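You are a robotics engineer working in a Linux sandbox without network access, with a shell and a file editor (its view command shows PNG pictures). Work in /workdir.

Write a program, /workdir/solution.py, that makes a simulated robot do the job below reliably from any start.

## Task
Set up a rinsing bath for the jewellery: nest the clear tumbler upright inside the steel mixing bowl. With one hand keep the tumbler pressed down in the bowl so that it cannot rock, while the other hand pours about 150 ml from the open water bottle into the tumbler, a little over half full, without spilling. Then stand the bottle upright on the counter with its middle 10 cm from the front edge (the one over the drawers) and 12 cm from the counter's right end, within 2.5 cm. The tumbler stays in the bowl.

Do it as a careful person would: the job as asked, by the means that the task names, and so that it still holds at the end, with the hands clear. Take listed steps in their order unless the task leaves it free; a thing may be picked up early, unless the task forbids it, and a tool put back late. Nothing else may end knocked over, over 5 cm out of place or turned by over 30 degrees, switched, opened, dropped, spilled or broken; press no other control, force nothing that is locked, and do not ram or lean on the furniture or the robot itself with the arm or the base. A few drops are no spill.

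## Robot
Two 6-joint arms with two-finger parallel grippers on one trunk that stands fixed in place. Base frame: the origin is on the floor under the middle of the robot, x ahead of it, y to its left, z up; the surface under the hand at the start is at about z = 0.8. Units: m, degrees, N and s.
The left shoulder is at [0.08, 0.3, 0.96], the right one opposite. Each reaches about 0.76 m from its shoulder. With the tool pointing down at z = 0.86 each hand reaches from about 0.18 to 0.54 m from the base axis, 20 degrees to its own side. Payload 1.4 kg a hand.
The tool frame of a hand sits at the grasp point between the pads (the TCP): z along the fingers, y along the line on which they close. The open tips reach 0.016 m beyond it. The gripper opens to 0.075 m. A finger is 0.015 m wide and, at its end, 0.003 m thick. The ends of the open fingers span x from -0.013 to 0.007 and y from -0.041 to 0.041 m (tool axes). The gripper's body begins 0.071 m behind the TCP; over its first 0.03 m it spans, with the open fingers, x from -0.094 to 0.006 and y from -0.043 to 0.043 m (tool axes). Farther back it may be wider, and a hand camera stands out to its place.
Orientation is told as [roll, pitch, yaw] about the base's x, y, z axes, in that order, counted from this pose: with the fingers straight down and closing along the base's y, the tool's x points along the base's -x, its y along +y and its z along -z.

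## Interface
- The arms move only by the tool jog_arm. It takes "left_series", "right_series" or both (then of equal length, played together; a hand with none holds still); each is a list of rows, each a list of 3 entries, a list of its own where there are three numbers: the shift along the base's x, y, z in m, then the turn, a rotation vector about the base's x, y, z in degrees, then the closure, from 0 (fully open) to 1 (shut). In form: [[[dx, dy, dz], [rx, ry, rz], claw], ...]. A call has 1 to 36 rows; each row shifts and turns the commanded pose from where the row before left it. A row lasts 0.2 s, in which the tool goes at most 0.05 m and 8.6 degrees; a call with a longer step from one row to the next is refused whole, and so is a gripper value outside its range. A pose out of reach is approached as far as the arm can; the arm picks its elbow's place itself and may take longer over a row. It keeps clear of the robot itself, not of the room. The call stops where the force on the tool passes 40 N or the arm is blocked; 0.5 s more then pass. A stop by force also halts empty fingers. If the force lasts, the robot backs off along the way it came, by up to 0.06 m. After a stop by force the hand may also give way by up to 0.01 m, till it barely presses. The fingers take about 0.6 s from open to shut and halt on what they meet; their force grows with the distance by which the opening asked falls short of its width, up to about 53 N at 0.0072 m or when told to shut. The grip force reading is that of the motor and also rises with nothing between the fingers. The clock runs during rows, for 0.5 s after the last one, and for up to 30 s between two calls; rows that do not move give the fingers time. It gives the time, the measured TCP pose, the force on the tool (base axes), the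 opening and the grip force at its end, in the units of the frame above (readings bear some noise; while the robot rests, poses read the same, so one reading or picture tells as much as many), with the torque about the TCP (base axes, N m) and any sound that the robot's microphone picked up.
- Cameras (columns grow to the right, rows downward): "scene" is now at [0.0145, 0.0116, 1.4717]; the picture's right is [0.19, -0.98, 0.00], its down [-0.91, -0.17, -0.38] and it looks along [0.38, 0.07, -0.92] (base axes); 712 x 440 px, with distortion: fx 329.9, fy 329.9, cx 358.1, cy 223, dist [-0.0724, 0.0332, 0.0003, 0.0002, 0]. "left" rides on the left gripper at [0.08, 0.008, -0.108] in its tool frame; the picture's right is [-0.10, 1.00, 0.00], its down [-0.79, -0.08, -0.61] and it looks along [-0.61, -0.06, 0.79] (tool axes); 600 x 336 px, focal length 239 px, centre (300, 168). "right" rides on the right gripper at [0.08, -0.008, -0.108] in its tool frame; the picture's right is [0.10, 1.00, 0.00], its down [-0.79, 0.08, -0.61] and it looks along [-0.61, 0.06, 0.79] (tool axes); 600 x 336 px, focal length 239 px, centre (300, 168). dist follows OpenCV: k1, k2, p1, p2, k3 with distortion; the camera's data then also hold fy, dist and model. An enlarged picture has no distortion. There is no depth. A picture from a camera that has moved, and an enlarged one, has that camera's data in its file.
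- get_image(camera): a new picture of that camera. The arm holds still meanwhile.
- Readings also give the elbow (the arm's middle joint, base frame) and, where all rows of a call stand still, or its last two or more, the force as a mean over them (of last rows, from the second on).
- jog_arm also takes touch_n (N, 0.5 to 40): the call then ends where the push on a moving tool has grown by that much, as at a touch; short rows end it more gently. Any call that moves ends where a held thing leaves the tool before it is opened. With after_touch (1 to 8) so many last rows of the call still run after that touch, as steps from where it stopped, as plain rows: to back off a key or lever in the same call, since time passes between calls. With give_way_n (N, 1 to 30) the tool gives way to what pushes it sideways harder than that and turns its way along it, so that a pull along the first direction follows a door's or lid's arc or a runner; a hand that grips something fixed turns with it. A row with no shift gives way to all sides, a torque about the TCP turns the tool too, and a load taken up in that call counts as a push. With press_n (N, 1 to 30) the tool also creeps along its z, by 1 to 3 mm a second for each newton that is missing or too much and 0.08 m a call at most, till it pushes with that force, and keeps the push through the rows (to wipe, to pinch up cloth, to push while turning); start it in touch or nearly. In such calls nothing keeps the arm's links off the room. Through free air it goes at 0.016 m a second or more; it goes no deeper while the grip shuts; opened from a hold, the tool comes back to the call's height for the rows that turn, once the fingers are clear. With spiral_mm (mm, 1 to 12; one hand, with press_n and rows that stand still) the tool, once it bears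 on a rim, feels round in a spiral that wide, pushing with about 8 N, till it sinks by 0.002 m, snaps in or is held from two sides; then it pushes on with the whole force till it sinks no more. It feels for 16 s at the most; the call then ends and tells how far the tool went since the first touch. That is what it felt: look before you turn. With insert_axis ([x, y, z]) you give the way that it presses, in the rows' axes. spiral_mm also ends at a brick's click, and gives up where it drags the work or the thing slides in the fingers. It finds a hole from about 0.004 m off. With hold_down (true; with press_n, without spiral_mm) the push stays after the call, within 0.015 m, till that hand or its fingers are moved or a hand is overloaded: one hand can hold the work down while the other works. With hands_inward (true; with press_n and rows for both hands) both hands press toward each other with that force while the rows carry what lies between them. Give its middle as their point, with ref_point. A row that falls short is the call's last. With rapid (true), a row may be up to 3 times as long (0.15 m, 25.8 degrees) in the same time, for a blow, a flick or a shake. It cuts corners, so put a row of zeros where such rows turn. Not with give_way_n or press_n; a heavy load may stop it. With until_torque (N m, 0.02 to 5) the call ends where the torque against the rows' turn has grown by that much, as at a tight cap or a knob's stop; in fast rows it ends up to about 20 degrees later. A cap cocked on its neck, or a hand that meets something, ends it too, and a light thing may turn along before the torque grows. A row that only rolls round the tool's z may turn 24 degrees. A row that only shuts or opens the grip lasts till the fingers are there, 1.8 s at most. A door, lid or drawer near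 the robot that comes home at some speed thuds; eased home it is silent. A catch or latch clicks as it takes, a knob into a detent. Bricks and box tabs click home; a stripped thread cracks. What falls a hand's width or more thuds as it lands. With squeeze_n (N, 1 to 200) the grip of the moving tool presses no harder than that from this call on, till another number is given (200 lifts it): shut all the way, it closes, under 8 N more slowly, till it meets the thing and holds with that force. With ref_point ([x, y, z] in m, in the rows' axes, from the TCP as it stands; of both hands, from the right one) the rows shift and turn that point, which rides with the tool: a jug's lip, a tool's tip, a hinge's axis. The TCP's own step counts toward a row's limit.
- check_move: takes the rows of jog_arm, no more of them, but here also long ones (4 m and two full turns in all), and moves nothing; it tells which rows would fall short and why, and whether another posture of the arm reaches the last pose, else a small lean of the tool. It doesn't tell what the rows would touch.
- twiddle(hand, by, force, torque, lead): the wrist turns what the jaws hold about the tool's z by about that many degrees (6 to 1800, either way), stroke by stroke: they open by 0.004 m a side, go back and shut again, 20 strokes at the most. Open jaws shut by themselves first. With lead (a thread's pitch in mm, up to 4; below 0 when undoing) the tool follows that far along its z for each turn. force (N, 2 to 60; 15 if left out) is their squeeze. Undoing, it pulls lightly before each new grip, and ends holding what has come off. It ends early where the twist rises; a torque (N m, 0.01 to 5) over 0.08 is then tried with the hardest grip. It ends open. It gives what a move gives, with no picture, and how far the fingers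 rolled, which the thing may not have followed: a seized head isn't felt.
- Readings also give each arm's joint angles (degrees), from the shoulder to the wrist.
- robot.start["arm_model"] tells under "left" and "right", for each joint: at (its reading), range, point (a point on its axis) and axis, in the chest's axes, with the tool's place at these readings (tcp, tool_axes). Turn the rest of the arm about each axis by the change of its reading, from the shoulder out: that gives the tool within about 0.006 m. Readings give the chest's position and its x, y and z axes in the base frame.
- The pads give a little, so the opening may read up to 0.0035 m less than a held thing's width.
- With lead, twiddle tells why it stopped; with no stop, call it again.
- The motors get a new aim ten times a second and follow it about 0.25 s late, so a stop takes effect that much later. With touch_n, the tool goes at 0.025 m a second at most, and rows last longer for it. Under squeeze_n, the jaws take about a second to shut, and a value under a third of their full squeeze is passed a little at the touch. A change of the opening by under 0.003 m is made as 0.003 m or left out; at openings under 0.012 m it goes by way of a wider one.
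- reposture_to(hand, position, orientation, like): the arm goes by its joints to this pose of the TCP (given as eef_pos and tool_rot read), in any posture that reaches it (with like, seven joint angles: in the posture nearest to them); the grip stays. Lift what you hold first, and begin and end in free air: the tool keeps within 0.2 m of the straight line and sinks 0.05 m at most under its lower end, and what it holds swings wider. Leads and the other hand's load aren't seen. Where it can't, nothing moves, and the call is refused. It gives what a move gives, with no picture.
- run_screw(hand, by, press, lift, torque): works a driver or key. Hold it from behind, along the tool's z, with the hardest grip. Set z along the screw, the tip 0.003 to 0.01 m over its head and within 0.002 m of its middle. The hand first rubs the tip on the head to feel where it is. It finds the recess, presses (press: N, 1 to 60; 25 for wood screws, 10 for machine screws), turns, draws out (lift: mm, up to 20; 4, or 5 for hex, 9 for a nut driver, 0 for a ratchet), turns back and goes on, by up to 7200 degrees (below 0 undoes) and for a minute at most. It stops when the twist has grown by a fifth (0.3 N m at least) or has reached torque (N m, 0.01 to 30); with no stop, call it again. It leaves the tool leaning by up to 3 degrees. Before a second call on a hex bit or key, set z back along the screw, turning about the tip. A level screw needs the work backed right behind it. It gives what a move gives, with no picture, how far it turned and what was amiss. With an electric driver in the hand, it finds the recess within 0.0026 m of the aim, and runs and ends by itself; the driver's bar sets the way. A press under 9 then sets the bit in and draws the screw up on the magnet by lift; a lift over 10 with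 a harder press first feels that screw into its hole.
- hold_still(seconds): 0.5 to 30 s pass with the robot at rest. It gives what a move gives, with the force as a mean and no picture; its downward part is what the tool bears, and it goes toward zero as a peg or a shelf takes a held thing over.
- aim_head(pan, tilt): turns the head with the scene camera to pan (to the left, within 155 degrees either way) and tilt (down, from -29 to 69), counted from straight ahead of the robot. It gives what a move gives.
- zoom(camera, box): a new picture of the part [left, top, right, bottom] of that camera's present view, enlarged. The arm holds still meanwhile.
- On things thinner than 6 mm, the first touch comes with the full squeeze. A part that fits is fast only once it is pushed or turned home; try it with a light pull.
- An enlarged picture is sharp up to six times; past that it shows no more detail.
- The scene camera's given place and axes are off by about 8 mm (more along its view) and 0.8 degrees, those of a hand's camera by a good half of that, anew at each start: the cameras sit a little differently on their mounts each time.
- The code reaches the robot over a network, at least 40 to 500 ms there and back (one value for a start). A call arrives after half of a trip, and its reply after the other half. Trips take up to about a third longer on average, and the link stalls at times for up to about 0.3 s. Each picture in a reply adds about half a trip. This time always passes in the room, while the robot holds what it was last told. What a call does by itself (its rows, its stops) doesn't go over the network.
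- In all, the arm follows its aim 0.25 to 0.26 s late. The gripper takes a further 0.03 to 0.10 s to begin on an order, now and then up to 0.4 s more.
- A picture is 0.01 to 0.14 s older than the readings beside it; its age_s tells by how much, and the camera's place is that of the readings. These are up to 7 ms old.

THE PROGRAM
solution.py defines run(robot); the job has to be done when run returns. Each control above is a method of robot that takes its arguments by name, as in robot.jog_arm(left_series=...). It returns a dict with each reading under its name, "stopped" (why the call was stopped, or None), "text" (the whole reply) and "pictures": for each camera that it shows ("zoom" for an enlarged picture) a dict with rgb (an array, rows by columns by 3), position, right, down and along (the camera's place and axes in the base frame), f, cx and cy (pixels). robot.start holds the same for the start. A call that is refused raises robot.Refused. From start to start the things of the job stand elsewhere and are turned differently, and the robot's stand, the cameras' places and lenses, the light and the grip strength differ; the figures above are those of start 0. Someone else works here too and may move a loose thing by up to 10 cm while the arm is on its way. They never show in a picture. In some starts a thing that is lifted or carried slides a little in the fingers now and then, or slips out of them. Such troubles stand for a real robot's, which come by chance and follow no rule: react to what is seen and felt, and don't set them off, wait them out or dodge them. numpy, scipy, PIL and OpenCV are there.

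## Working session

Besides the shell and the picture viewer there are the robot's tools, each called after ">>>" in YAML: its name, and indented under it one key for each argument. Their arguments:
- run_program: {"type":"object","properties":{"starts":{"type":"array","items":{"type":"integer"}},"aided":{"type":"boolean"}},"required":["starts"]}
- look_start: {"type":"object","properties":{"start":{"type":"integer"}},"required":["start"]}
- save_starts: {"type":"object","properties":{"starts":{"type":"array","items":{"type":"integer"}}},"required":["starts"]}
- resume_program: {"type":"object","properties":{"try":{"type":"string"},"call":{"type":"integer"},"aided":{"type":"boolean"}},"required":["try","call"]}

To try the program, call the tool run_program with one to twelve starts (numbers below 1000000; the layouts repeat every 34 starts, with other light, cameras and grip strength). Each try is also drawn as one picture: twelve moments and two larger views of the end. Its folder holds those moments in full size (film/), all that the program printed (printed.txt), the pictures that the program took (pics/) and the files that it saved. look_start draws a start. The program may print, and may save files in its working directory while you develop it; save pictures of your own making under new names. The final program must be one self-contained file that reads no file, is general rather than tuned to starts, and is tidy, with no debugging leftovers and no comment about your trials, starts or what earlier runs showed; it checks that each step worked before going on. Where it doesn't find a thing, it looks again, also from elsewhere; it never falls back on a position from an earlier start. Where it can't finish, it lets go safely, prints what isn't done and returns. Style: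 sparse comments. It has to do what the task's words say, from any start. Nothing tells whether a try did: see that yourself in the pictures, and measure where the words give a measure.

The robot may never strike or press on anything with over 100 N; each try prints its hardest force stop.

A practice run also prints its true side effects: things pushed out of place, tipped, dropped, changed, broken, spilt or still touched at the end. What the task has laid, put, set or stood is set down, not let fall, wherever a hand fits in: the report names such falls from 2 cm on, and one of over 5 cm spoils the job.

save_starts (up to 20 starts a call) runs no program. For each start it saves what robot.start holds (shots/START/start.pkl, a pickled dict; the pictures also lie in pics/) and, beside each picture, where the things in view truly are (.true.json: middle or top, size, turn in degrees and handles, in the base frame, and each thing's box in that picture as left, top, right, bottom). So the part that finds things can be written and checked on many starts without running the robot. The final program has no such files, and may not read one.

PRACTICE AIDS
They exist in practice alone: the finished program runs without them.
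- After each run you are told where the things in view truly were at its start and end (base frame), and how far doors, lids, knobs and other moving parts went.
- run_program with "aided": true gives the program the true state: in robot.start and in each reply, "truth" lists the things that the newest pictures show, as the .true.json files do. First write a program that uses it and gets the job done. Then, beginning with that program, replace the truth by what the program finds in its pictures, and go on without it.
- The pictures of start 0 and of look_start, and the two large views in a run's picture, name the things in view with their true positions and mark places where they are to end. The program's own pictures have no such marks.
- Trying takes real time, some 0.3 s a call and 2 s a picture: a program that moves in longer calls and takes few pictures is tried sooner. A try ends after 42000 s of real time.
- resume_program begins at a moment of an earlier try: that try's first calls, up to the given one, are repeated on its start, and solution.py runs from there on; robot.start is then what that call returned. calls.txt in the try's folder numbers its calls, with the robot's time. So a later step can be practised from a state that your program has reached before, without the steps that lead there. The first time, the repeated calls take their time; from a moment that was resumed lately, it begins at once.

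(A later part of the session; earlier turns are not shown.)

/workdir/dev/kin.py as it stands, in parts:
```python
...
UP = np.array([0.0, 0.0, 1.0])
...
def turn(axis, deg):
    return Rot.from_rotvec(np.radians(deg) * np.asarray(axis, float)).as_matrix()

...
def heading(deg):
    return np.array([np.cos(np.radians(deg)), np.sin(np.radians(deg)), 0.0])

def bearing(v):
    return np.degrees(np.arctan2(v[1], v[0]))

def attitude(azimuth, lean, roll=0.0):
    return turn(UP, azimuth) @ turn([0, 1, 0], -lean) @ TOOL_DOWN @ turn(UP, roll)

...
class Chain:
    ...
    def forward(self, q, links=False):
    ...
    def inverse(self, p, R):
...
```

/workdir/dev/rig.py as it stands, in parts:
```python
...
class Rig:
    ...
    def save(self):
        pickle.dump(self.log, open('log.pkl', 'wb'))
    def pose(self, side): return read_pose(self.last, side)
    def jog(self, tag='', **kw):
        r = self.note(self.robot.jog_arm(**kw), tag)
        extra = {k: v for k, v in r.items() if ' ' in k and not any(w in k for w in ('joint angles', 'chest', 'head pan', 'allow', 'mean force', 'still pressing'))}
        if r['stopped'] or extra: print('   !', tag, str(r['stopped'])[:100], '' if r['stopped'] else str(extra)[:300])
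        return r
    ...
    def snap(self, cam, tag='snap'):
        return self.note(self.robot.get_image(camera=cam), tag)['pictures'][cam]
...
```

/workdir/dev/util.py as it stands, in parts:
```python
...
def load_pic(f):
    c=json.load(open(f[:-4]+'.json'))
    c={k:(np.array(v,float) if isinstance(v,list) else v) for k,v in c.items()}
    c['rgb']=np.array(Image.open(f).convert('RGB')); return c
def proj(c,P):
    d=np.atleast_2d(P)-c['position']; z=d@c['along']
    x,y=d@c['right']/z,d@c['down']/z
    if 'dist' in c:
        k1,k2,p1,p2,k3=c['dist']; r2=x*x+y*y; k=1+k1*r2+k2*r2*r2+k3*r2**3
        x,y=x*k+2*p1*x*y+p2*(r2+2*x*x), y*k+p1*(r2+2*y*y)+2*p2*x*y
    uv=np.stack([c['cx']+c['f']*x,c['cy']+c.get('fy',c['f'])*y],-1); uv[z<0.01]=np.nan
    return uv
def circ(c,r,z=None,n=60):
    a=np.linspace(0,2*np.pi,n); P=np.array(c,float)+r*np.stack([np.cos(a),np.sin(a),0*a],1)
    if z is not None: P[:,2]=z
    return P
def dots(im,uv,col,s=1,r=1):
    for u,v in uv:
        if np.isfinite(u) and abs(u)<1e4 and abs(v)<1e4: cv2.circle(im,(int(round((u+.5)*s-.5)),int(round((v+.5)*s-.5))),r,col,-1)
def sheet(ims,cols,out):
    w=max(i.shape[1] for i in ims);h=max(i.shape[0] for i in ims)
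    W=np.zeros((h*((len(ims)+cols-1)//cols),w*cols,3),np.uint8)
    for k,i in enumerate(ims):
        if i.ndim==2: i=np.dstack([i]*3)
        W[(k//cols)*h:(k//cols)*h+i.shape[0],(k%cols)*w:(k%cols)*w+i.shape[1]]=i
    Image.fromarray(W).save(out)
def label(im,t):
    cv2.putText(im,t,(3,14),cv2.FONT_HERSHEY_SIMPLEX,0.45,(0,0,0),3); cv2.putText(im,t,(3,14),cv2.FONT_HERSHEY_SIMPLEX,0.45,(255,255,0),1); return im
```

```bash
cd /workdir; cat > dev/truecam.py <<'E'
import sys; sys.path.insert(0,'dev')
from util import *; from kin import *
from scipy.optimize import least_squares
def corners(t):
    s=np.array(t['size'])/2; c=np.array(t['centre'])
    return np.array([c+turn(UP,t['yaw'])@(s*[i,j,k]) for i in(-1,1) for j in(-1,1) for k in(-1,1)])
def moved(c,x):
    R=Rot.from_rotvec(x[:3]).as_matrix(); d=dict(c)
    for k in('right','down','along'): d[k]=R@c[k]
    d['position']=c['position']+x[3:]; return d
def fit(c,things):
    H,W=c['rgb'].shape[:2]
    ts=[t for t in things if 'box' in t and 'size' in t and 'centre' in t]
    def res(x):
        d=moved(c,x); out=[]
        for t in ts:
            uv=proj(d,corners(t))
            if np.isnan(proj(c,corners(t))).any(): continue
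            b=np.r_[uv.min(0),uv.max(0)]
            for k in range(4):
                if 1<t['box'][k]<(W,H)[k%2]-2: out.append(b[k]-t['box'][k])
        return np.nan_to_num(np.r_[out,x[3:]/0.03,x[:3]/0.3])
    r=least_squares(res,np.zeros(6),loss='soft_l1',x_scale=[.01]*3+[.005]*3)
    return r.x,np.sqrt(np.mean(r.fun[:-6]**2)) if len(r.fun)>6 else 0,len(r.fun)-6
if __name__=='__main__':
  for s in range(34):
    o=f'{s:2d}'
    d=pickle.load(open(f'shots/{s}/start.pkl','rb'))
    for cam in('left','right','scene'):
        c=load_pic(f'shots/{s}/pics/000_{cam}.png'); T=json.load(open(f'shots/{s}/pics/000_{cam}.true.json'))['things']
        x,e,n=fit(c,T)
        if cam!='scene':
            p=np.array(d[cam+'_eef_pos']); dt=Rot.from_rotvec(x[:3]).apply(p-c['position'])+c['position']+x[3:]-p
        else: dt=x[3:]
        o+=f' | {cam[0]} n{n:2d} e{e:.1f} '+' '.join(f'{v:5.1f}' for v in np.degrees(x[:3]))+'  '+' '.join(f'{v:3.0f}' for v in dt*1000)
    print(o)
E
python3 dev/truecam.py
```

```text
 0 | l n18 e26.9  -4.9   1.4  -6.1  -10  37  27 | r n15 e18.6   4.6  -2.9   8.4  -28 -42  19 | s n36 e6.4   0.0   4.0  -0.7   37  18  44
 1 | l n 9 e16.9   6.0  -6.0   2.0  -70   6  31 | r n18 e33.5  -9.0   1.1 -15.2  -215 100 136 | s n32 e4.8  -1.3   0.3  -1.2   -2  -3  39
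 2 | l n12 e22.4   6.8 -29.8   1.7  -80   4 -81 | r n20 e34.2 -12.0 -11.6 -18.7  -247 157  35 | s n32 e3.7  -0.9   0.9   0.0   27   6  43
 3 | l n13 e29.0  10.7 -10.9   7.4  -125  -8  29 | r n12 e43.8  13.5  49.0  18.7  136 -149 143 | s n36 e9.2  -2.3  -0.0  -0.4  -15  26  58
 4 | l n11 e25.7  -0.0 -10.6   5.0  -128   6   6 | r n 9 e22.9 -27.6  -3.5 -14.2  -227  97 216 | s n24 e3.6  -2.1   1.1  -0.5   24  16  35
 5 | l n13 e31.9   4.2 -11.7   6.7  -119   6  -7 | r n17 e20.7   8.2 -10.7   9.4  -21 -67 -43 | s n24 e8.4   1.3   3.3   0.9   19 -18  54
 6 | l n18 e36.4   0.7   1.0   2.0  -49  10  66 | r n14 e18.2   0.8  -9.7   0.1  -62 -34  13 | s n28 e4.4   0.5   1.8   0.7   17 -18  21
 7 | l n 5 e0.1   8.5  -9.5   7.1  -72  19  17 | r n10 e29.8 -21.9  27.9   1.1   15  11 247 | s n24 e5.7   2.7   2.0   0.4   40 -53  67
 8 | l n 6 e14.2  28.1   1.6  10.3  -87 -44  97 | r n16 e30.6  -4.7  -4.6  -2.5  -76  -8  46 | s n24 e4.5  -0.2   0.1  -0.7    8 -10  22
 9 | l n11 e33.8  -6.1   7.9  -9.9  -79  61  81 | r n10 e41.8 -11.8 -26.0  -7.1  -143 -13 -56 | s n24 e5.2  -0.4   1.2   0.5   22  -4  36
10 | l n 3 e0.1  15.9 -16.3 -10.3   16  35  30 | r n 7 e8.2 -17.0  26.6  -6.0  -47  60 355 | s n24 e4.2  -0.4  -0.8  -1.0  -56 -18  15
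11 | l n 9 e19.4  14.0  -1.8  11.7  -162 -58 117 | r n15 e24.4  -5.9  -7.2   2.2  -78 -20  16 | s n32 e9.2  -2.7   5.7  -0.4   99  44  53
12 | l n 5 e0.1  12.0 -17.1   2.3  -67  43  18 | r n 6 e13.4 -26.2  42.3  -0.3   69  51 277 | s n24 e5.9  -3.5   1.9   1.4   38  65  93
13 | l n 5 e0.1  11.9 -16.9   0.2  -60  47  27 | r n 9 e19.5 -32.1 -54.2  -0.8  -143 -67 -109 | s n44 e5.3  -1.0   2.4  -0.2   26  17  42
14 | l n 7 e11.2   6.0  -4.2  15.9  -117 -72   1 | r n18 e32.2 -11.2   2.6 -16.4  -150  62 140 | s n28 e7.2   0.6   0.7   1.2  -24 -24  41
15 | l n 4 e0.1  17.7 -15.2  -1.2  -53  32  61 | r n10 e12.6  -5.3  22.8   4.1   44 -21 116 | s n24 e3.3   2.6   0.2   0.1   17 -43  56
16 | l n13 e22.4   3.6 -14.1  -4.2  -47  37 -12 | r n12 e39.4 -20.2   4.7 -16.1  -126  57 152 | s n30 e6.7   3.0   1.3   1.2    3 -19  94
17 | l n16 e20.7  -4.5  -4.7 -11.9  -70  53  22 | r n11 e20.0 -19.8 -26.9  -2.6  -130 -20  27 | s n23 e6.8   4.9   6.3   0.8   93 -85  89
18 | l n 6 e3.2   2.1  -9.2  44.0  -639 -237  35 | r n16 e40.1  -4.4  -2.4  -1.2  -106 -17  72 | s n24 e7.1  -2.2   3.0  -0.6    0  24 108
19 | l n13 e22.4   2.7 -15.1   6.6  -77  -0  -4 | r n12 e20.6 -10.1  -8.3  -8.2  -86  -2  36 | s n32 e12.9  -1.7   0.8  -0.0   13  12  50
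20 | l n10 e27.5  19.8  46.4 -17.7  110  -5 228 | r n15 e32.3 -10.5  -8.3   2.0  -47 -19  79 | s n24 e2.5  -1.8   0.8   0.2   15  25  51
21 | l n17 e28.9  -1.0   1.2   0.7  -58  55  20 | r n13 e39.9 -21.0  -0.7 -16.6  -188  14 171 | s n36 e7.2  -4.7   3.2  -0.4   58  74 101
22 | l n12 e31.1  -0.7  -8.9   3.4  -84   6 -48 | r n20 e29.9 -11.0 -21.7 -10.4  -127  15 -15 | s n36 e8.1  -4.0   2.0  -0.4   43 107  76
23 | l n16 e31.7  -2.3   0.5   1.5  -23  39  29 | r n12 e21.8 -24.1 -16.7 -15.1  -249  96  74 | s n27 e10.2   9.5   1.2  -1.2   33 -168 128
24 | l n15 e35.5  -1.7   3.3  -5.5   -6  29  28 | r n15 e26.1  -9.2  30.8  -8.1  -73  45 332 | s n25 e3.1   1.6   6.0   0.2  100 -44  56
25 | l n 7 e6.7  -2.8 -22.2   1.7  -67  30 -131 | r n 4 e0.1   6.2  29.7 -13.3  -60  -2 395 | s n20 e4.1   1.5   0.6   1.0    5 -32  18
26 | l n17 e27.8  12.9 -29.2  -4.1  -72  19 -55 | r n14 e31.9  -4.3  -3.1  -5.6  -389 -31 217 | s n28 e7.5  -3.1  -0.6  -0.9  -23  11  82
27 | l n24 e42.0  -3.8  -0.8  -5.7  -23  29  13 | r n16 e37.6  -5.1 -15.2  -6.4  -71  18 -26 | s n36 e6.4   0.1   6.6  -0.1  128   8  68
28 | l n13 e24.9   7.5 -11.3   7.8  -81 -24  -7 | r n18 e21.7  -8.3  26.7 -15.8  -115  69 381 | s n36 e8.5   0.1  -0.3   0.7  -41   8  12
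29 | l n15 e16.5   8.1 -11.9  12.0  -126 -55   2 | r n10 e22.6 -19.7  30.3  -4.5  -16  46 331 | s n28 e5.0  -2.4   1.4   0.1   31  54  43
30 | l n13 e26.7  13.7  12.1  11.4  -142 -42 204 | r n 8 e5.3  26.4  -5.4  20.6  -80 -145  72 | s n28 e10.1   1.8   4.0   0.1   46 -41  78
31 | l n 7 e30.9   0.0 -16.9 -14.8  -38  95 -87 | r n16 e24.9 -19.0 -26.7   2.1  -143 -39  20 | s n36 e7.6  -2.1   1.8  -0.1    7  31  92
32 | l n17 e29.8   0.3  -0.0  -4.7  -23  28  19 | r n14 e22.4  -0.1 -26.9  -5.3  -32  22 -65 | s n32 e4.9  -3.7   1.6   0.0   20  63  50
33 | l n17 e32.7  -3.5 -13.5  -2.0  -24  12 -56 | r n16 e35.4   3.5   4.8   5.1  -13 -54  44 | s n36 e8.5  -2.8   0.4   0.3   11  78  32
```

```bash
cd /workdir; python3 - <<'E'
import sys; sys.path.insert(0,'dev')
from truecam import *
for s,cam in[(0,'scene'),(8,'scene'),(0,'right'),(0,'left')]:
    c=load_pic(f'shots/{s}/pics/000_{cam}.png'); T=json.load(open(f'shots/{s}/pics/000_{cam}.true.json'))['things']
    for t in T:
        if 'box' in t and 'size' in t:
            uv=proj(c,corners(t)); print(s,cam,t['name'],t['box'],np.round(np.r_[uv.min(0),uv.max(0)]-t['box'],1))
        elif 'box' in t:
            b=t['box']; print(s,cam,t['name'],b,'centre',np.round(proj(c,t['centre'])[0]-[(b[0]+b[2])/2,(b[1]+b[3])/2],1))
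E
```

```text
0 scene tumbler [302, 121, 340, 173] [-10.5  -4.3   5.    8.3]
0 scene water bottle [471, 147, 536, 220] [-5.8 -8.4  7.   3.6]
0 scene lid [501, 135, 516, 148] [-4.9  1.4 -4.8  4.2]
0 scene ring box lid [546, 93, 572, 119] centre [-5.2  2.4]
0 scene wash bowl [355, 123, 435, 192] [-11.1  -2.7  -0.8  20. ]
0 scene ring box [539, 96, 570, 126] [-5.2  2.3 -4.4  3.8]
0 scene receipt pad [259, 63, 299, 89] [-14.8   1.9  -2.1   3.2]
0 scene top right drawer [179, 172, 333, 214] centre [ -3.  -51.3]
0 scene long gift box lid [451, 58, 544, 108] centre [-4.3  2. ]
0 scene long gift box [443, 61, 543, 129] [-3.3  2.  -5.4  2.9]
0 scene counter scale tare button [355, 85, 361, 90] centre [-2.6  2.2]
0 scene ink pad [207, 58, 232, 81] [-2.9 -0.6 19.6  3.2]
0 scene clear key [385, 90, 396, 98] centre [-3.8  2. ]
0 scene counter scale [306, 32, 381, 97] [-4.7  1.5 -2.1  6.4]
8 scene tumbler [398, 151, 428, 183] [1.3 2.4 3.2 6.5]
8 scene water bottle [318, 300, 344, 326] [-8.  -1.1  5.7 12.8]
8 scene wash bowl [358, 206, 417, 264] [-7.  -5.2 11.2 14.2]
8 scene lid [379, 330, 390, 341] [-0.6  1.7  3.5  6.5]
8 scene receipt pad [481, 145, 518, 189] [3.2 3.4 3.6 4.3]
8 scene ink pad [498, 115, 531, 153] [3.9 3.5 5.2 4.8]
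8 scene counter scale tare button [464, 226, 471, 232] centre [2.5 5. ]
0 right water bottle [393, 43, 600, 336] [nan nan nan nan]
0 right lid [312, 217, 338, 240] [1.  4.1 5.5 7.1]
0 right ring box [214, 250, 259, 270] [-0.8  9.9  3.2 36.7]
0 right long gift box lid [284, 304, 453, 336] centre [-8.4 16.5]
0 right long gift box [278, 246, 450, 316] [-1.7  6.7  8.5 33.4]
0 right clear key [500, 283, 511, 290] centre [12.2  0.3]
0 right counter scale [474, 297, 557, 334] [  1.  -25.5 109.6   6.3]
0 left tumbler [76, 112, 223, 243] [-33.3 -16.6   8.5  25.2]
0 left wash bowl [0, 114, 90, 255] [-353.8  -51.6   53.7   20.8]
0 left top right drawer [209, 0, 491, 41] centre [ 39.7 126.1]
0 left long gift box lid [0, 303, 96, 335] centre [-75.2  28.2]
0 left long gift box [0, 253, 122, 330] [-139.4   14.8  -16.8   28.5]
0 left ink pad [465, 241, 513, 273] [-50.4   5.2  -0.9  12. ]
0 left counter scale [240, 254, 298, 277] [-56.1   2.1  16.7  55.6]
```

```bash
cd /workdir; cat > dev/truth.py <<'E'
import json,numpy as np
def layout(s):
    s%=34; T={}
    for c in ['scene','left','right']:
        for t in json.load(open(f'/workdir/shots/{s}/pics/000_{c}.true.json'))['things']:
            if 'centre' in t: T.setdefault(t['name'],np.array(t['centre']))
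            elif t['name']=='wash bowl': T.setdefault('wash bowl',np.array(t['top'])+[0,0,.031])
    T['corner']=T['lid']+[-0.21,-0.15,-0.006]
    return T
E
python3 - <<'E'
import sys; sys.path.insert(0,'dev')
from util import *; from truth import *
ims=[]
for s in [0,1,4,17,19,21,23,24,27,30,32,33]:
  T=layout(s); K=T['corner']
  for cam in (['right'] if s%2 else ['left']) if s not in(0,30) else ['right']:
    c=load_pic(f'shots/{s}/pics/000_{cam}.png'); im=c['rgb'].copy()
    dots(im,proj(c,circ(T['tumbler'],.039,.892)),(255,0,0))
    dots(im,proj(c,circ(T['wash bowl'],.084,.87)),(255,0,0))
    dots(im,proj(c,circ(T['water bottle'],.032,.8)),(255,0,0))
    dots(im,proj(c,circ(T['lid'],.016,.813,16)),(255,0,0))
    dots(im,proj(c,np.linspace(K,K+[0,1.2,0],100)),(255,0,0))
    dots(im,proj(c,np.linspace(K,K+[.6,0,0],60)),(255,0,0))
    ims.append(label(im,f'{s} {cam}'))
sheet(ims,3,'view/a.png')
E
```

```text
(no output)
```

View /workdir/view/a.png

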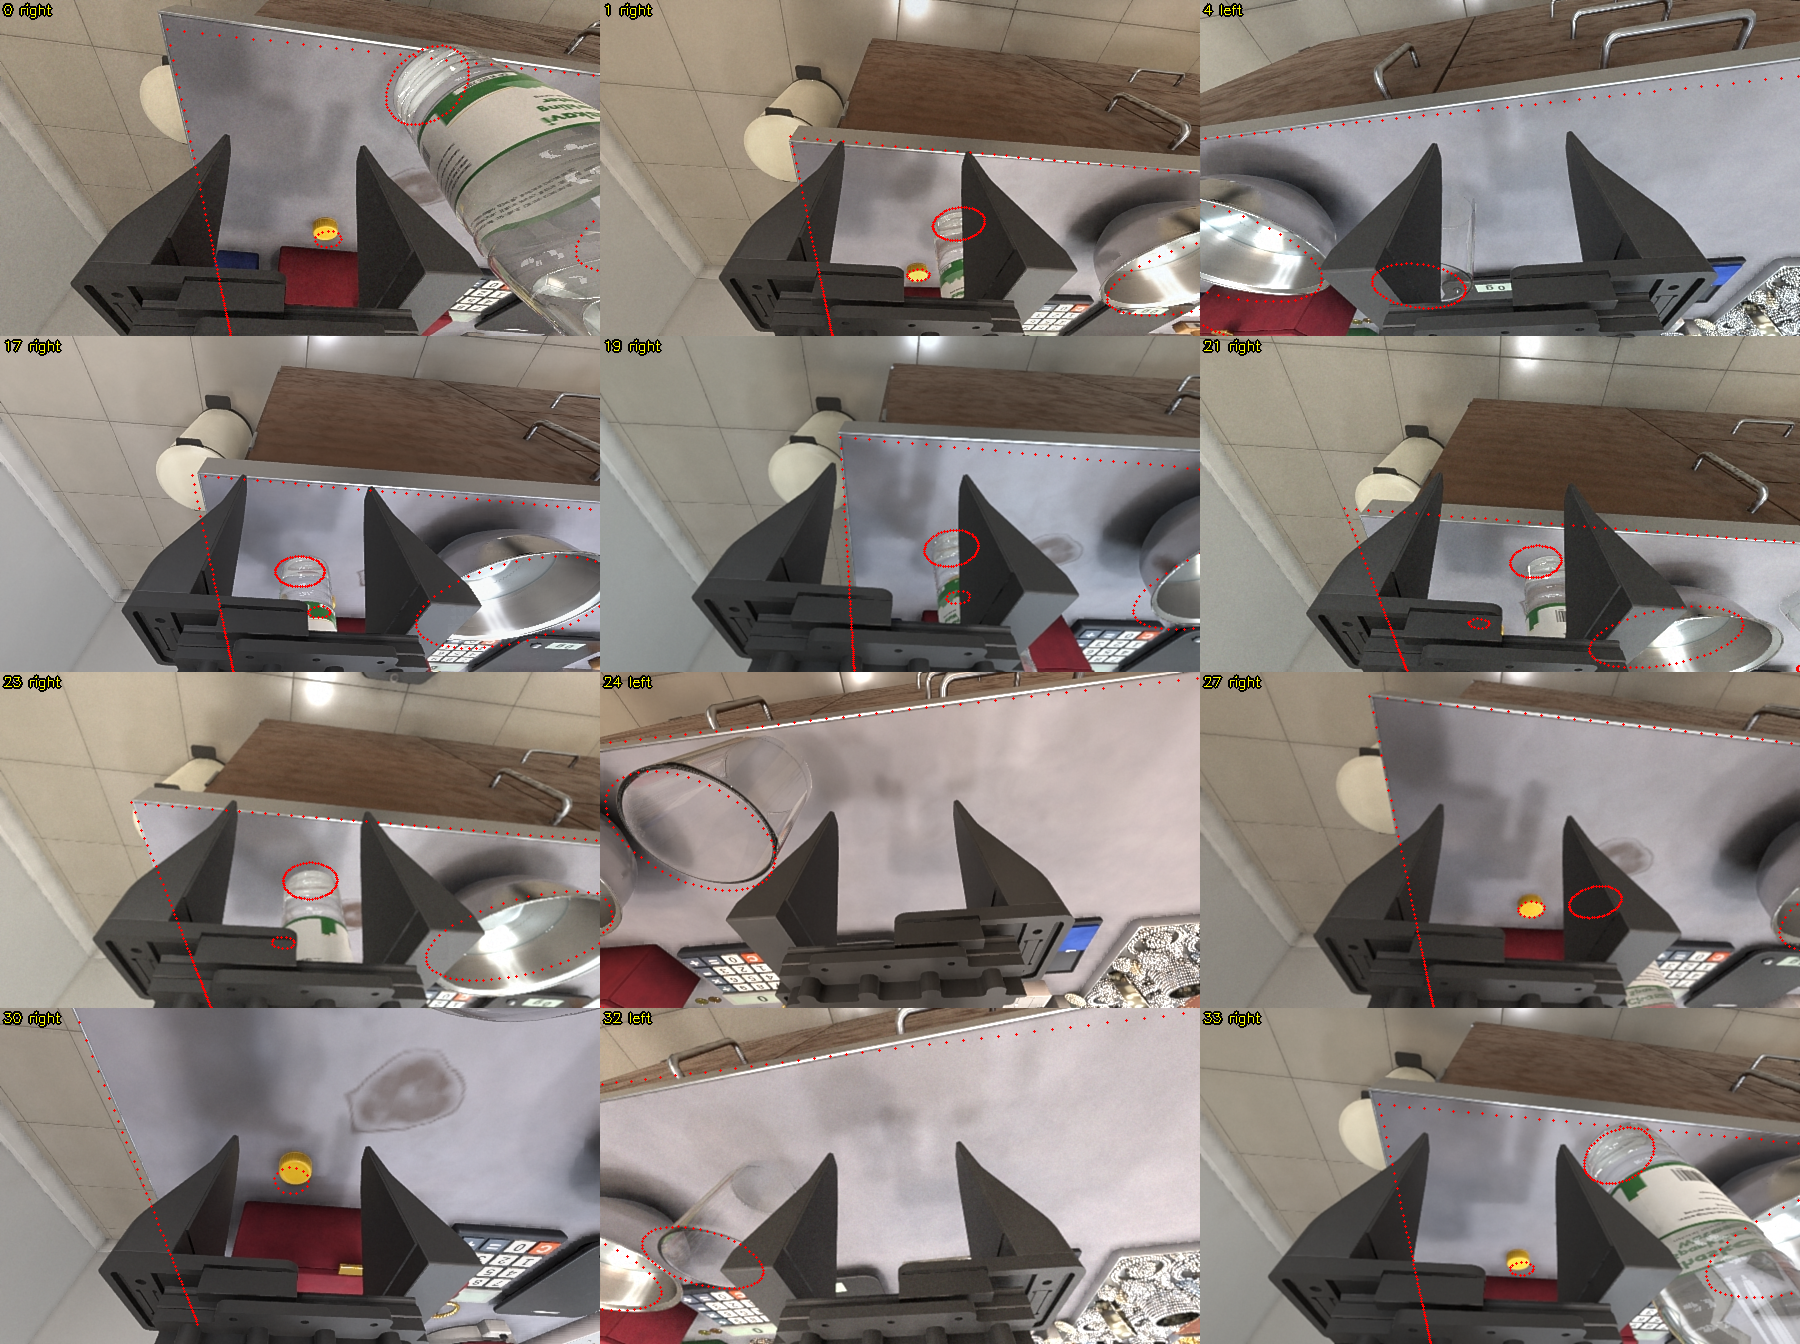

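```bash
cd /workdir; cat > dev/geo.py <<'E'
import sys; sys.path.insert(0,'dev')
from kin import *; from truth import *
from scipy.spatial import cKDTree
def seg(a,b,n): return np.linspace(a,b,n)
def hand_pts(w):
    h=w/2; P=[]
    for s in(-1,1):
        for u in np.linspace(0,1,9):
            z=0.016-0.082*u; x0=-0.008-0.086*u; t=0.003+0.03*u
            for y in(h,h+t): P+=list(seg([x0,s*y,z],[0.007,s*y,z],2+int(u*7)))
    for z in(-0.068,-0.088):
        for y in np.linspace(-max(h+0.033,.055),max(h+0.033,.055),10): P+=list(seg([-0.094,y,z],[0.006,y,z],7))
    P=np.array(P); r=np.zeros(len(P))
    S=[([-0.044,0,z],0.031) for z in(-0.11,-0.13,-0.15,-0.17,-0.19)]+[([-0.085,0,-0.105],0.02),([0.088,0,-0.116],0.02)]+[(p,0.008) for p in seg([0.08,0,-0.115],[-0.01,0,-0.14],6)]
    return np.r_[P,[s[0] for s in S]],np.r_[r,[s[1] for s in S]]
def arm_pts(ch,p,R,w):
    q=ch.inverse(p,R)
    if q is None: return None
    P,r=hand_pts(w); P=P@R.T+p
    sh,el,wr,kn=ch.forward(q,True)
    a5=-attitude(q[0],180-q[1]-q[2]-q[3])[:,0]
    E=np.r_[seg(el,wr,10),seg(wr,kn+0.055*a5,4),[kn+0.06*a5]]
    return np.r_[P,E],np.r_[r,np.full(len(E),0.036)],q
PROF=np.array([[0,.03],[.01,.032],[.135,.032],[.16,.026],[.185,.015],[.197,.017],[.213,.013]])
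def bottle_pts():
    h=np.linspace(0,.213,30); r=np.interp(h,*PROF.T); a=np.linspace(0,2*np.pi,16,endpoint=False)
    return np.array([[rr*np.cos(t),rr*np.sin(t),hh] for hh,rr in zip(h,r) for t in a])
BP=bottle_pts()
def cyl(P,r,c,R,z1):
    d=np.hypot(*(P[:,:2]-c[:2]).T)-R; e=P[:,2]-z1
    return (np.where((d>0)&(e>0),np.hypot(d,e),np.maximum(d,e))-r).min()
L=Chain([.06,.3,.96]); Rr=Chain([.06,-.3,.96])
def pour(C,beta,sig,tau,z,alpha=18,hg=0.078,back=0.012):
    Rb=turn(UP,beta)@turn([0,1,0],tau); R=Rb@turn(UP,sig)@attitude(0,90-alpha)
    lip=C-back*heading(beta); lip[2]=z; base=lip-Rb@[0.012,0,0.213]
    return base+hg*Rb[:,2],R,BP@Rb.T+base
def ev(C,K,beta,sig,lean=56,daz=0):
    az=bearing(C-L.base)+daz; p=C+0.035*heading(az+90); p[2]=0.886
    A=arm_pts(L,p,attitude(az,lean),0.008)
    if A is None: return None
    tr=cKDTree(A[0]); out=[]
    for tau in(50,60,70,80,88):
        for z in np.arange(0.91,1.03,0.004):
            p,R,B=pour(C,beta,sig,tau,z); a=arm_pts(Rr,p,R,0.061)
            if a is None: return None
            P=np.r_[a[0],B]; r=np.r_[a[1],np.zeros(len(B))]
            over=P[:,0]>K[0]-r
            cl=min(cyl(P,r,C,.04,.896),cyl(P,r,C,.085,.87),(P[over,2]-r[over]).min()-.8)
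            if cl>0.014: break
        d=np.linalg.norm(P[:,None]-A[0][None],axis=2)-r[:,None]-A[1][None]
        box=np.maximum(K[0]+0.257-P[:,0],P[:,2]-0.885)-r
        out.append((z,d[:len(a[0])].min(),d[len(a[0]):].min(),box.min(),a[2]))
    return out
if __name__=='__main__':
  for s in[24,31,7,18,14]:
    T=layout(s); C=T['wash bowl']; print('start',s,C)
    for beta in(60,75,90):
        for sig in(-30,-45,-60):
            o=ev(C,T['corner'],beta,sig)
            if o is None: print('  ',beta,sig,'--'); continue
            print('  ',beta,sig,'z',[round(x[0]*1000-896) for x in o],'arm',[round(x[1]*1000) for x in o],'bot',round(min(x[2] for x in o)*1000),'box',round(min(x[3] for x in o)*1000),'q',np.round(o[3][4]))
E
python3 dev/geo.py
```

```text
start 24 [ 0.415 -0.014  0.835]
   60 -30 z [82, 58, 38, 26, 22] arm [33, 33, 24, 4, -12] bot 5 box 179 q [45. 23. 99. 60. 30. -7.]
   60 -45 z [82, 58, 38, 26, 22] arm [19, 25, 20, 3, -12] bot 5 box 187 q [ 50.  25. 101.  59.  44.   4.]
   60 -60 z [90, 62, 42, 30, 22] arm [10, 14, 13, 6, 2] bot 6 box 187 q [ 54.  30. 101.  63.  57.  17.]
   75 -30 z [82, 58, 38, 26, 22] arm [42, 38, 29, 15, 8] bot 11 box 165 q [ 41.  18. 106.  47.  29. -29.]
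   75 -45 z [82, 58, 38, 26, 22] arm [34, 37, 32, 20, 10] bot 11 box 182 q [ 46.  17. 114.  36.  43. -23.]
   75 -60 z [90, 62, 42, 30, 22] arm [22, 28, 33, 27, 16] bot 7 box 182 q [ 49.  18. 119.  26.  57. -19.]
   90 -30 z [82, 58, 38, 26, 22] arm [45, 40, 30, 21, 13] bot 15 box 154 q [ 36.  16. 109.  36.  24. -50.]
   90 -45 z [82, 58, 38, 26, 22] arm [43, 42, 36, 28, 21] bot 15 box 156 q [ 40.  12. 121.  18.  35. -48.]
   90 -60 z [90, 62, 42, 30, 22] arm [32, 42, 39, 33, 22] bot 10 box 160 q [ 44.  12. 131.  -4.  47. -49.]
start 31 [ 0.472 -0.103  0.835]
   60 -30 z [82, 58, 38, 26, 22] arm [36, 36, 26, 13, -3] bot 6 box 172 q [ 28.  19. 105.  49.  29. -26.]
   60 -45 z [82, 58, 38, 26, 22] arm [22, 27, 26, 9, -6] bot 6 box 180 q [ 33.  18. 112.  39.  43. -20.]
   60 -60 z [90, 62, 42, 30, 22] arm [12, 17, 24, 8, -5] bot 6 box 180 q [ 37.  19. 117.  31.  58. -15.]
   75 -30 z [82, 58, 38, 26, 22] arm [43, 39, 29, 19, 10] bot 12 box 158 q [ 24.  17. 109.  37.  25. -48.]
   75 -45 z [82, 58, 38, 26, 22] arm [37, 40, 33, 25, 18] bot 12 box 175 q [ 27.  13. 121.  19.  36. -45.]
   75 -60 z [90, 62, 42, 30, 22] arm [23, 31, 35, 29, 20] bot 8 box 175 q [ 31.  12. 130.  -1.  48. -46.]
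   90 -30 z [82, 58, 38, 26, 22] arm [46, 41, 31, 21, 13] bot 15 box 147 q [ 19.  17. 109.  29.  18. -67.]
   90 -45 z [82, 58, 38, 26, 22] arm [44, 42, 37, 29, 23] bot 15 box 149 q [ 22.  12. 124.   7.  25. -65.]
   90 -60 z [90, 62, 42, 30, 22] arm [34, 44, 41, 33, 23] bot 11 box 153 q [ 24.  11. 135. -18.  33. -66.]
start 7 [0.54  0.044 0.835]
   60 -30 --
   60 -45 --
   60 -60 --
   75 -30 z [82, 58, 38, 26, 22] arm [35, 35, 26, 15, 2] bot 5 box 140 q [ 36.  49.  57.  63.  28. -34.]
   75 -45 z [82, 58, 38, 26, 22] arm [21, 26, 25, 11, -5] bot 5 box 157 q [ 40.  43.  73.  45.  41. -31.]
   75 -60 z [90, 62, 42, 30, 22] arm [11, 15, 23, 15, 1] bot 6 box 157 q [ 42.  41.  84.  29.  54. -30.]
   90 -30 z [82, 58, 38, 26, 22] arm [43, 38, 29, 19, 10] bot 11 box 129 q [ 33.  46.  62.  51.  23. -53.]
   90 -45 z [82, 58, 38, 26, 22] arm [36, 38, 33, 24, 17] bot 11 box 131 q [ 36.  39.  82.  27.  33. -52.]
   90 -60 z [90, 62, 42, 30, 22] arm [22, 30, 34, 28, 20] bot 8 box 135 q [ 38.  36.  96.   4.  43. -54.]
start 18 [ 0.602 -0.089  0.835]
   60 -30 z [82, 58, 38, 26, 22] arm [29, 26, 22, 11, -4] bot 3 box 98 q [ 22.  46.  62.  61.  28. -33.]
   60 -45 z [82, 58, 38, 26, 22] arm [15, 19, 20, 1, -15] bot 3 box 100 q [ 26.  41.  76.  45.  41. -30.]
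   60 -60 z [90, 62, 42, 30, 22] arm [8, 8, 15, 2, -12] bot 4 box 100 q [ 28.  40.  86.  29.  55. -29.]
   75 -30 z [82, 58, 38, 26, 22] arm [41, 38, 29, 17, 9] bot 9 box 87 q [ 19.  44.  67.  50.  24. -53.]
   75 -45 z [82, 58, 38, 26, 22] arm [28, 32, 30, 21, 12] bot 9 box 95 q [ 21.  37.  85.  27.  33. -52.]
   75 -60 z [90, 62, 42, 30, 22] arm [18, 23, 29, 22, 16] bot 6 box 95 q [ 24.  34.  98.   3.  44. -54.]
   90 -30 z [82, 58, 38, 26, 22] arm [44, 39, 30, 20, 12] bot 14 box 67 q [ 16.  45.  66.  44.  17. -70.]
   90 -45 z [82, 58, 38, 26, 22] arm [40, 42, 35, 27, 20] bot 14 box 69 q [ 17.  37.  87.  17.  22. -69.]
   90 -60 z [90, 62, 42, 30, 22] arm [28, 36, 37, 31, 21] bot 9 box 73 q [ 19.  34. 102.  -9.  29. -70.]
start 14 [ 0.616 -0.016  0.835]
   60 -30 --
   60 -45 --
   60 -60 z [90, 62, 42, 30, 22] arm [4, 4, 0, -16, -30] bot 3 box 86 q [ 35.  54.  59.  51.  57. -18.]
   75 -30 --
   75 -45 z [82, 58, 38, 26, 22] arm [22, 27, 26, 16, 4] bot 6 box 81 q [ 29.  49.  65.  40.  37. -44.]
   75 -60 z [90, 62, 42, 30, 22] arm [12, 17, 24, 17, 11] bot 6 box 81 q [ 31.  45.  80.  17.  48. -46.]
   90 -30 z [82, 58, 38, 26, 22] arm [43, 39, 29, 19, 10] bot 12 box 53 q [ 23.  59.  40.  58.  20. -63.]
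   90 -45 z [82, 58, 38, 26, 22] arm [38, 40, 33, 25, 18] bot 12 box 55 q [ 25.  46.  70.  27.  27. -63.]
   90 -60 z [90, 62, 42, 30, 22] arm [23, 31, 35, 29, 20] bot 8 box 59 q [ 27.  42.  87.   0.  35. -64.]
```

```bash
cd /workdir; cat > dev/geo2.py <<'E'
from geo import *
import geo
for s in[24,7,18,14]:
    T=layout(s); C=T['wash bowl']; print('start',s,C)
    for lean,daz in[(45,0),(45,-20),(58,0),(58,-15),(58,-30),(66,-15)]:
      for beta,sig in[(90,-50),(102,-50)]:
            o=ev(C,T['corner'],beta,sig,lean,daz)
            az=bearing(C-L.base)+daz; p=C+0.035*heading(az+90); p[2]=0.985
            q=L.inverse(p,attitude(az,lean)); 
            if o is None: print('  ',lean,daz,beta,sig,'--'); continue
            print('  ',lean,daz,beta,sig,'arm',[round(x[1]*1000) for x in o],'bot',[round(x[2]*1000) for x in o],'box',round(min(x[3] for x in o)*1000),'qR',np.round(o[3][4]),'qL lifted',None if q is None else np.round(q))
E
cd dev; python3 geo2.py
```

```text
start 24 [ 0.415 -0.014  0.835]
   45 0 90 -50 arm [38, 37, 34, 21, 12] bot [1, 12, 15, 16, 15] box 157 qR [ 41.  12. 125.  11.  39. -48.] qL lifted [-36.  15.  96.  25.   4.   4.]
   45 0 102 -50 arm [35, 36, 31, 19, 9] bot [1, 8, 12, 12, 12] box 116 qR [ 36.  11. 128.  -1.  29. -64.] qL lifted [-36.  15.  96.  25.   4.   4.]
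   45 -20 90 -50 arm [34, 37, 31, 19, 8] bot [2, 6, 9, 10, 10] box 157 qR [ 41.  12. 125.  11.  39. -48.] qL lifted [-33.  20.  88.  31.  20.  21.]
   45 -20 102 -50 arm [34, 37, 32, 22, 11] bot [5, 4, 6, 6, 8] box 116 qR [ 36.  11. 128.  -1.  29. -64.] qL lifted [-33.  20.  88.  31.  20.  21.]
   58 0 90 -50 arm [41, 43, 38, 31, 24] bot [16, 18, 20, 21, 19] box 157 qR [ 41.  12. 125.  11.  39. -48.] qL lifted [-36.   7. 113.   2.   5.   3.]
   58 0 102 -50 arm [46, 46, 42, 36, 29] bot [16, 16, 18, 17, 16] box 116 qR [ 36.  11. 128.  -1.  29. -64.] qL lifted [-36.   7. 113.   2.   5.   3.]
   58 -15 90 -50 arm [47, 47, 43, 37, 28] bot [16, 16, 17, 17, 16] box 157 qR [ 41.  12. 125.  11.  39. -48.] qL lifted [-32.  11. 108.   5.  21.  14.]
   58 -15 102 -50 arm [52, 50, 46, 41, 35] bot [16, 14, 14, 13, 12] box 116 qR [ 36.  11. 128.  -1.  29. -64.] qL lifted [-32.  11. 108.   5.  21.  14.]
   58 -30 90 -50 arm [53, 51, 47, 42, 34] bot [16, 13, 13, 12, 11] box 157 qR [ 41.  12. 125.  11.  39. -48.] qL lifted [-29.  17.  99.  14.  35.  26.]
   58 -30 102 -50 arm [57, 55, 51, 46, 40] bot [16, 12, 10, 9, 8] box 116 qR [ 36.  11. 128.  -1.  29. -64.] qL lifted [-29.  17.  99.  14.  35.  26.]
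   66 -15 90 -50 arm [53, 54, 49, 43, 34] bot [27, 23, 22, 20, 19] box 157 qR [ 41.  12. 125.  11.  39. -48.] qL lifted [-31.   9. 117. -10.  24.  11.]
   66 -15 102 -50 arm [61, 61, 56, 49, 43] bot [27, 22, 20, 17, 16] box 116 qR [ 36.  11. 128.  -1.  29. -64.] qL lifted [-31.   9. 117. -10.  24.  11.]
start 7 [0.54  0.044 0.835]
   45 0 90 -50 arm [31, 35, 33, 25, 15] bot [2, 10, 19, 20, 18] box 132 qR [ 36.  38.  87.  20.  36. -53.] qL lifted [-24.  31.  73.  31.   3.   3.]
   45 0 102 -50 arm [38, 37, 34, 21, 13] bot [2, 12, 16, 17, 16] box 91 qR [ 33.  37.  90.  10.  27. -67.] qL lifted [-24.  31.  73.  31.   3.   3.]
   45 -20 90 -50 arm [36, 37, 32, 19, 10] bot [2, 10, 13, 14, 13] box 132 qR [ 36.  38.  87.  20.  36. -53.] qL lifted [-21.  37.  63.  39.  19.  20.]
   45 -20 102 -50 arm [34, 36, 31, 19, 8] bot [3, 7, 9, 10, 10] box 91 qR [ 33.  37.  90.  10.  27. -67.] qL lifted [-21.  37.  63.  39.  19.  20.]
   58 0 90 -50 arm [32, 35, 34, 25, 19] bot [12, 19, 23, 24, 22] box 132 qR [ 36.  38.  87.  20.  36. -53.] qL lifted [-23.  22.  94.   6.   4.   2.]
   58 0 102 -50 arm [40, 43, 37, 31, 24] bot [15, 18, 20, 21, 20] box 91 qR [ 33.  37.  90.  10.  27. -67.] qL lifted [-23.  22.  94.   6.   4.   2.]
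   58 -15 90 -50 arm [42, 44, 38, 32, 26] bot [16, 17, 20, 20, 19] box 132 qR [ 36.  38.  87.  20.  36. -53.] qL lifted [-20.  26.  88.  10.  20.  13.]
   58 -15 102 -50 arm [47, 46, 43, 36, 30] bot [16, 16, 17, 17, 16] box 91 qR [ 33.  37.  90.  10.  27. -67.] qL lifted [-20.  26.  88.  10.  20.  13.]
   58 -30 90 -50 arm [48, 47, 43, 37, 31] bot [16, 15, 17, 16, 15] box 132 qR [ 36.  38.  87.  20.  36. -53.] qL lifted [-17.  32.  78.  20.  34.  25.]
   58 -30 102 -50 arm [52, 51, 47, 42, 35] bot [16, 14, 14, 13, 12] box 91 qR [ 33.  37.  90.  10.  27. -67.] qL lifted [-17.  32.  78.  20.  34.  25.]
   66 -15 90 -50 arm [43, 47, 42, 35, 27] bot [26, 23, 24, 24, 23] box 132 qR [ 36.  38.  87.  20.  36. -53.] qL lifted [-19.  23.  99.  -6.  22.  10.]
   66 -15 102 -50 arm [52, 54, 48, 42, 35] bot [27, 23, 22, 21, 20] box 91 qR [ 33.  37.  90.  10.  27. -67.] qL lifted [-19.  23.  99.  -6.  22.  10.]
start 18 [ 0.602 -0.089  0.835]
   45 0 90 -50 --
   45 0 102 -50 --
   45 -20 90 -50 --
   45 -20 102 -50 --
   58 0 90 -50 arm [38, 42, 36, 29, 22] bot [14, 18, 21, 22, 20] box 70 qR [ 18.  35.  93.   8.  24. -69.] qL lifted [-32.  56.  38.  28.   3.   2.]
   58 0 102 -50 arm [44, 44, 40, 33, 27] bot [16, 17, 19, 19, 18] box 29 qR [ 15.  37.  91.   5.  13. -80.] qL lifted [-32.  56.  38.  28.   3.   2.]
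   58 -15 90 -50 arm [45, 45, 41, 34, 28] bot [16, 16, 18, 18, 17] box 70 qR [ 18.  35.  93.   8.  24. -69.] qL lifted None
   58 -15 102 -50 arm [50, 48, 44, 39, 33] bot [16, 15, 15, 15, 14] box 29 qR [ 15.  37.  91.   5.  13. -80.] qL lifted None
   58 -30 90 -50 --
   58 -30 102 -50 --
   66 -15 90 -50 arm [49, 51, 46, 39, 32] bot [27, 23, 23, 22, 21] box 70 qR [ 18.  35.  93.   8.  24. -69.] qL lifted [-29.  54.  48.  14.  20.   9.]
   66 -15 102 -50 arm [58, 58, 52, 46, 40] bot [27, 23, 21, 19, 18] box 29 qR [ 15.  37.  91.   5.  13. -80.] qL lifted [-29.  54.  48.  14.  20.   9.]
start 14 [ 0.616 -0.016  0.835]
   45 0 90 -50 arm [33, 37, 34, 25, 15] bot [1, 10, 18, 20, 18] box 56 qR [ 26.  44.  77.  18.  30. -63.] qL lifted None
   45 0 102 -50 arm [38, 37, 34, 21, 12] bot [1, 12, 15, 16, 15] box 15 qR [ 22.  45.  76.  12.  19. -75.] qL lifted None
   45 -20 90 -50 --
   45 -20 102 -50 --
   58 0 90 -50 arm [33, 37, 34, 26, 20] bot [12, 19, 22, 24, 22] box 56 qR [ 26.  44.  77.  18.  30. -63.] qL lifted [-26.  45.  57.  19.   3.   2.]
   58 0 102 -50 arm [41, 43, 38, 31, 25] bot [16, 18, 20, 21, 19] box 15 qR [ 22.  45.  76.  12.  19. -75.] qL lifted [-26.  45.  57.  19.   3.   2.]
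   58 -15 90 -50 arm [43, 44, 39, 32, 26] bot [16, 17, 19, 20, 19] box 56 qR [ 26.  44.  77.  18.  30. -63.] qL lifted [-23.  52.  46.  26.  18.  12.]
   58 -15 102 -50 arm [47, 47, 43, 37, 30] bot [16, 16, 17, 17, 16] box 15 qR [ 22.  45.  76.  12.  19. -75.] qL lifted [-23.  52.  46.  26.  18.  12.]
   58 -30 90 -50 arm [49, 47, 44, 38, 31] bot [16, 15, 16, 16, 15] box 56 qR [ 26.  44.  77.  18.  30. -63.] qL lifted None
   58 -30 102 -50 arm [53, 51, 47, 42, 36] bot [16, 13, 13, 12, 11] box 15 qR [ 22.  45.  76.  12.  19. -75.] qL lifted None
   66 -15 90 -50 arm [44, 48, 43, 35, 28] bot [26, 23, 24, 23, 22] box 56 qR [ 26.  44.  77.  18.  30. -63.] qL lifted [-22.  45.  64.   7.  20.  10.]
   66 -15 102 -50 arm [53, 54, 49, 43, 36] bot [27, 23, 22, 20, 19] box 15 qR [ 22.  45.  76.  12.  19. -75.] qL lifted [-22.  45.  64.   7.  20.  10.]
```

```bash
cd /workdir; cat > dev/e6.py <<'E'
import time
def run(robot):
    t0=time.time()
    g = Rig(robot); S=('left','right')
    cmd={s:g.pose(s) for s in S}; rec=[]
    def both(paths,tag):
        n=max(len(p) for p in paths.values())
        rows={s:g.rows(s,[cmd[s]]+list(p)+[p[-1]]*(n-len(p))) for s,p in paths.items()}
        for i in range(0,n,36): r=g.jog(tag,**{s+'_series':rows[s][i:i+36] for s in rows})
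        for s,p in paths.items(): cmd[s]=p[-1]
        rec.append((tag,{s:(g.chain[s].inverse(*cmd[s]),g.chain[s].inverse(*g.pose(s)),r[s+'_ft_force']) for s in S}))
    def jpath(s,q1,deg=4):
        ch=g.chain[s]; q0=ch.inverse(*cmd[s]); n=int(np.ceil(np.abs(q1-q0).max()/deg))+1
        return [ch.forward(q0+(q1-q0)*u) for u in np.linspace(0,1,n+1)[1:]]
    def topose(d,tag): both({s:jpath(s,g.chain[s].inverse(np.array(p),R),3) for s,(p,R) in d.items()},tag)
    try:
        paths={}
        for s in S:
            p,R=cmd[s]; az=bearing(p-g.chain[s].base); paths[s]=[]; lean=0
            for z in np.linspace(p[2],1.07,11)[1:]:
                while g.chain[s].inverse(np.r_[p[:2],z+0.015],turn(heading(az+90),-lean)@R) is None: lean+=1
                paths[s].append((np.r_[p[:2],z],turn(heading(az+90),-lean)@R))
        both(paths,'rise')
        for k,(x,z,lean,yl,yr,al,ar) in enumerate([(0.33,1.07,12,0.2,-0.22,-10,5),(0.42,1.08,18,0.17,-0.2,-10,8),(0.5,1.08,28,0.2,-0.24,-25,20)]):
            topose({'left':([x,yl,z],attitude(al,lean)),'right':([x,yr,z],attitude(ar,lean))},'survey')
            g.snap('left'); g.snap('right')
        for x,z,lean in[(0.45,1.1,70),(0.58,1.1,55)]:
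            topose({'left':([x,0.2,z],attitude(-12,lean)),'right':([x,-0.2,z],attitude(12,lean))},'id')
            q={s:g.chain[s].inverse(*cmd[s]) for s in S}
            for u in(1,2,1,0,0.5,0.25,-0.1,0):
                both({s:jpath(s,q[s]+u*np.array([3*(1 if s=='left' else -1),-3,-3,-3,5,5]),2) for s in S},'id')
            g.snap('left'); g.snap('right')
    finally:
        g.save(); pickle.dump(rec,open('rec.pkl','wb')); print('real',time.time()-t0)
E
cat dev/kin.py dev/rig.py dev/e6.py > solution.py
```

```text
(no output)
```

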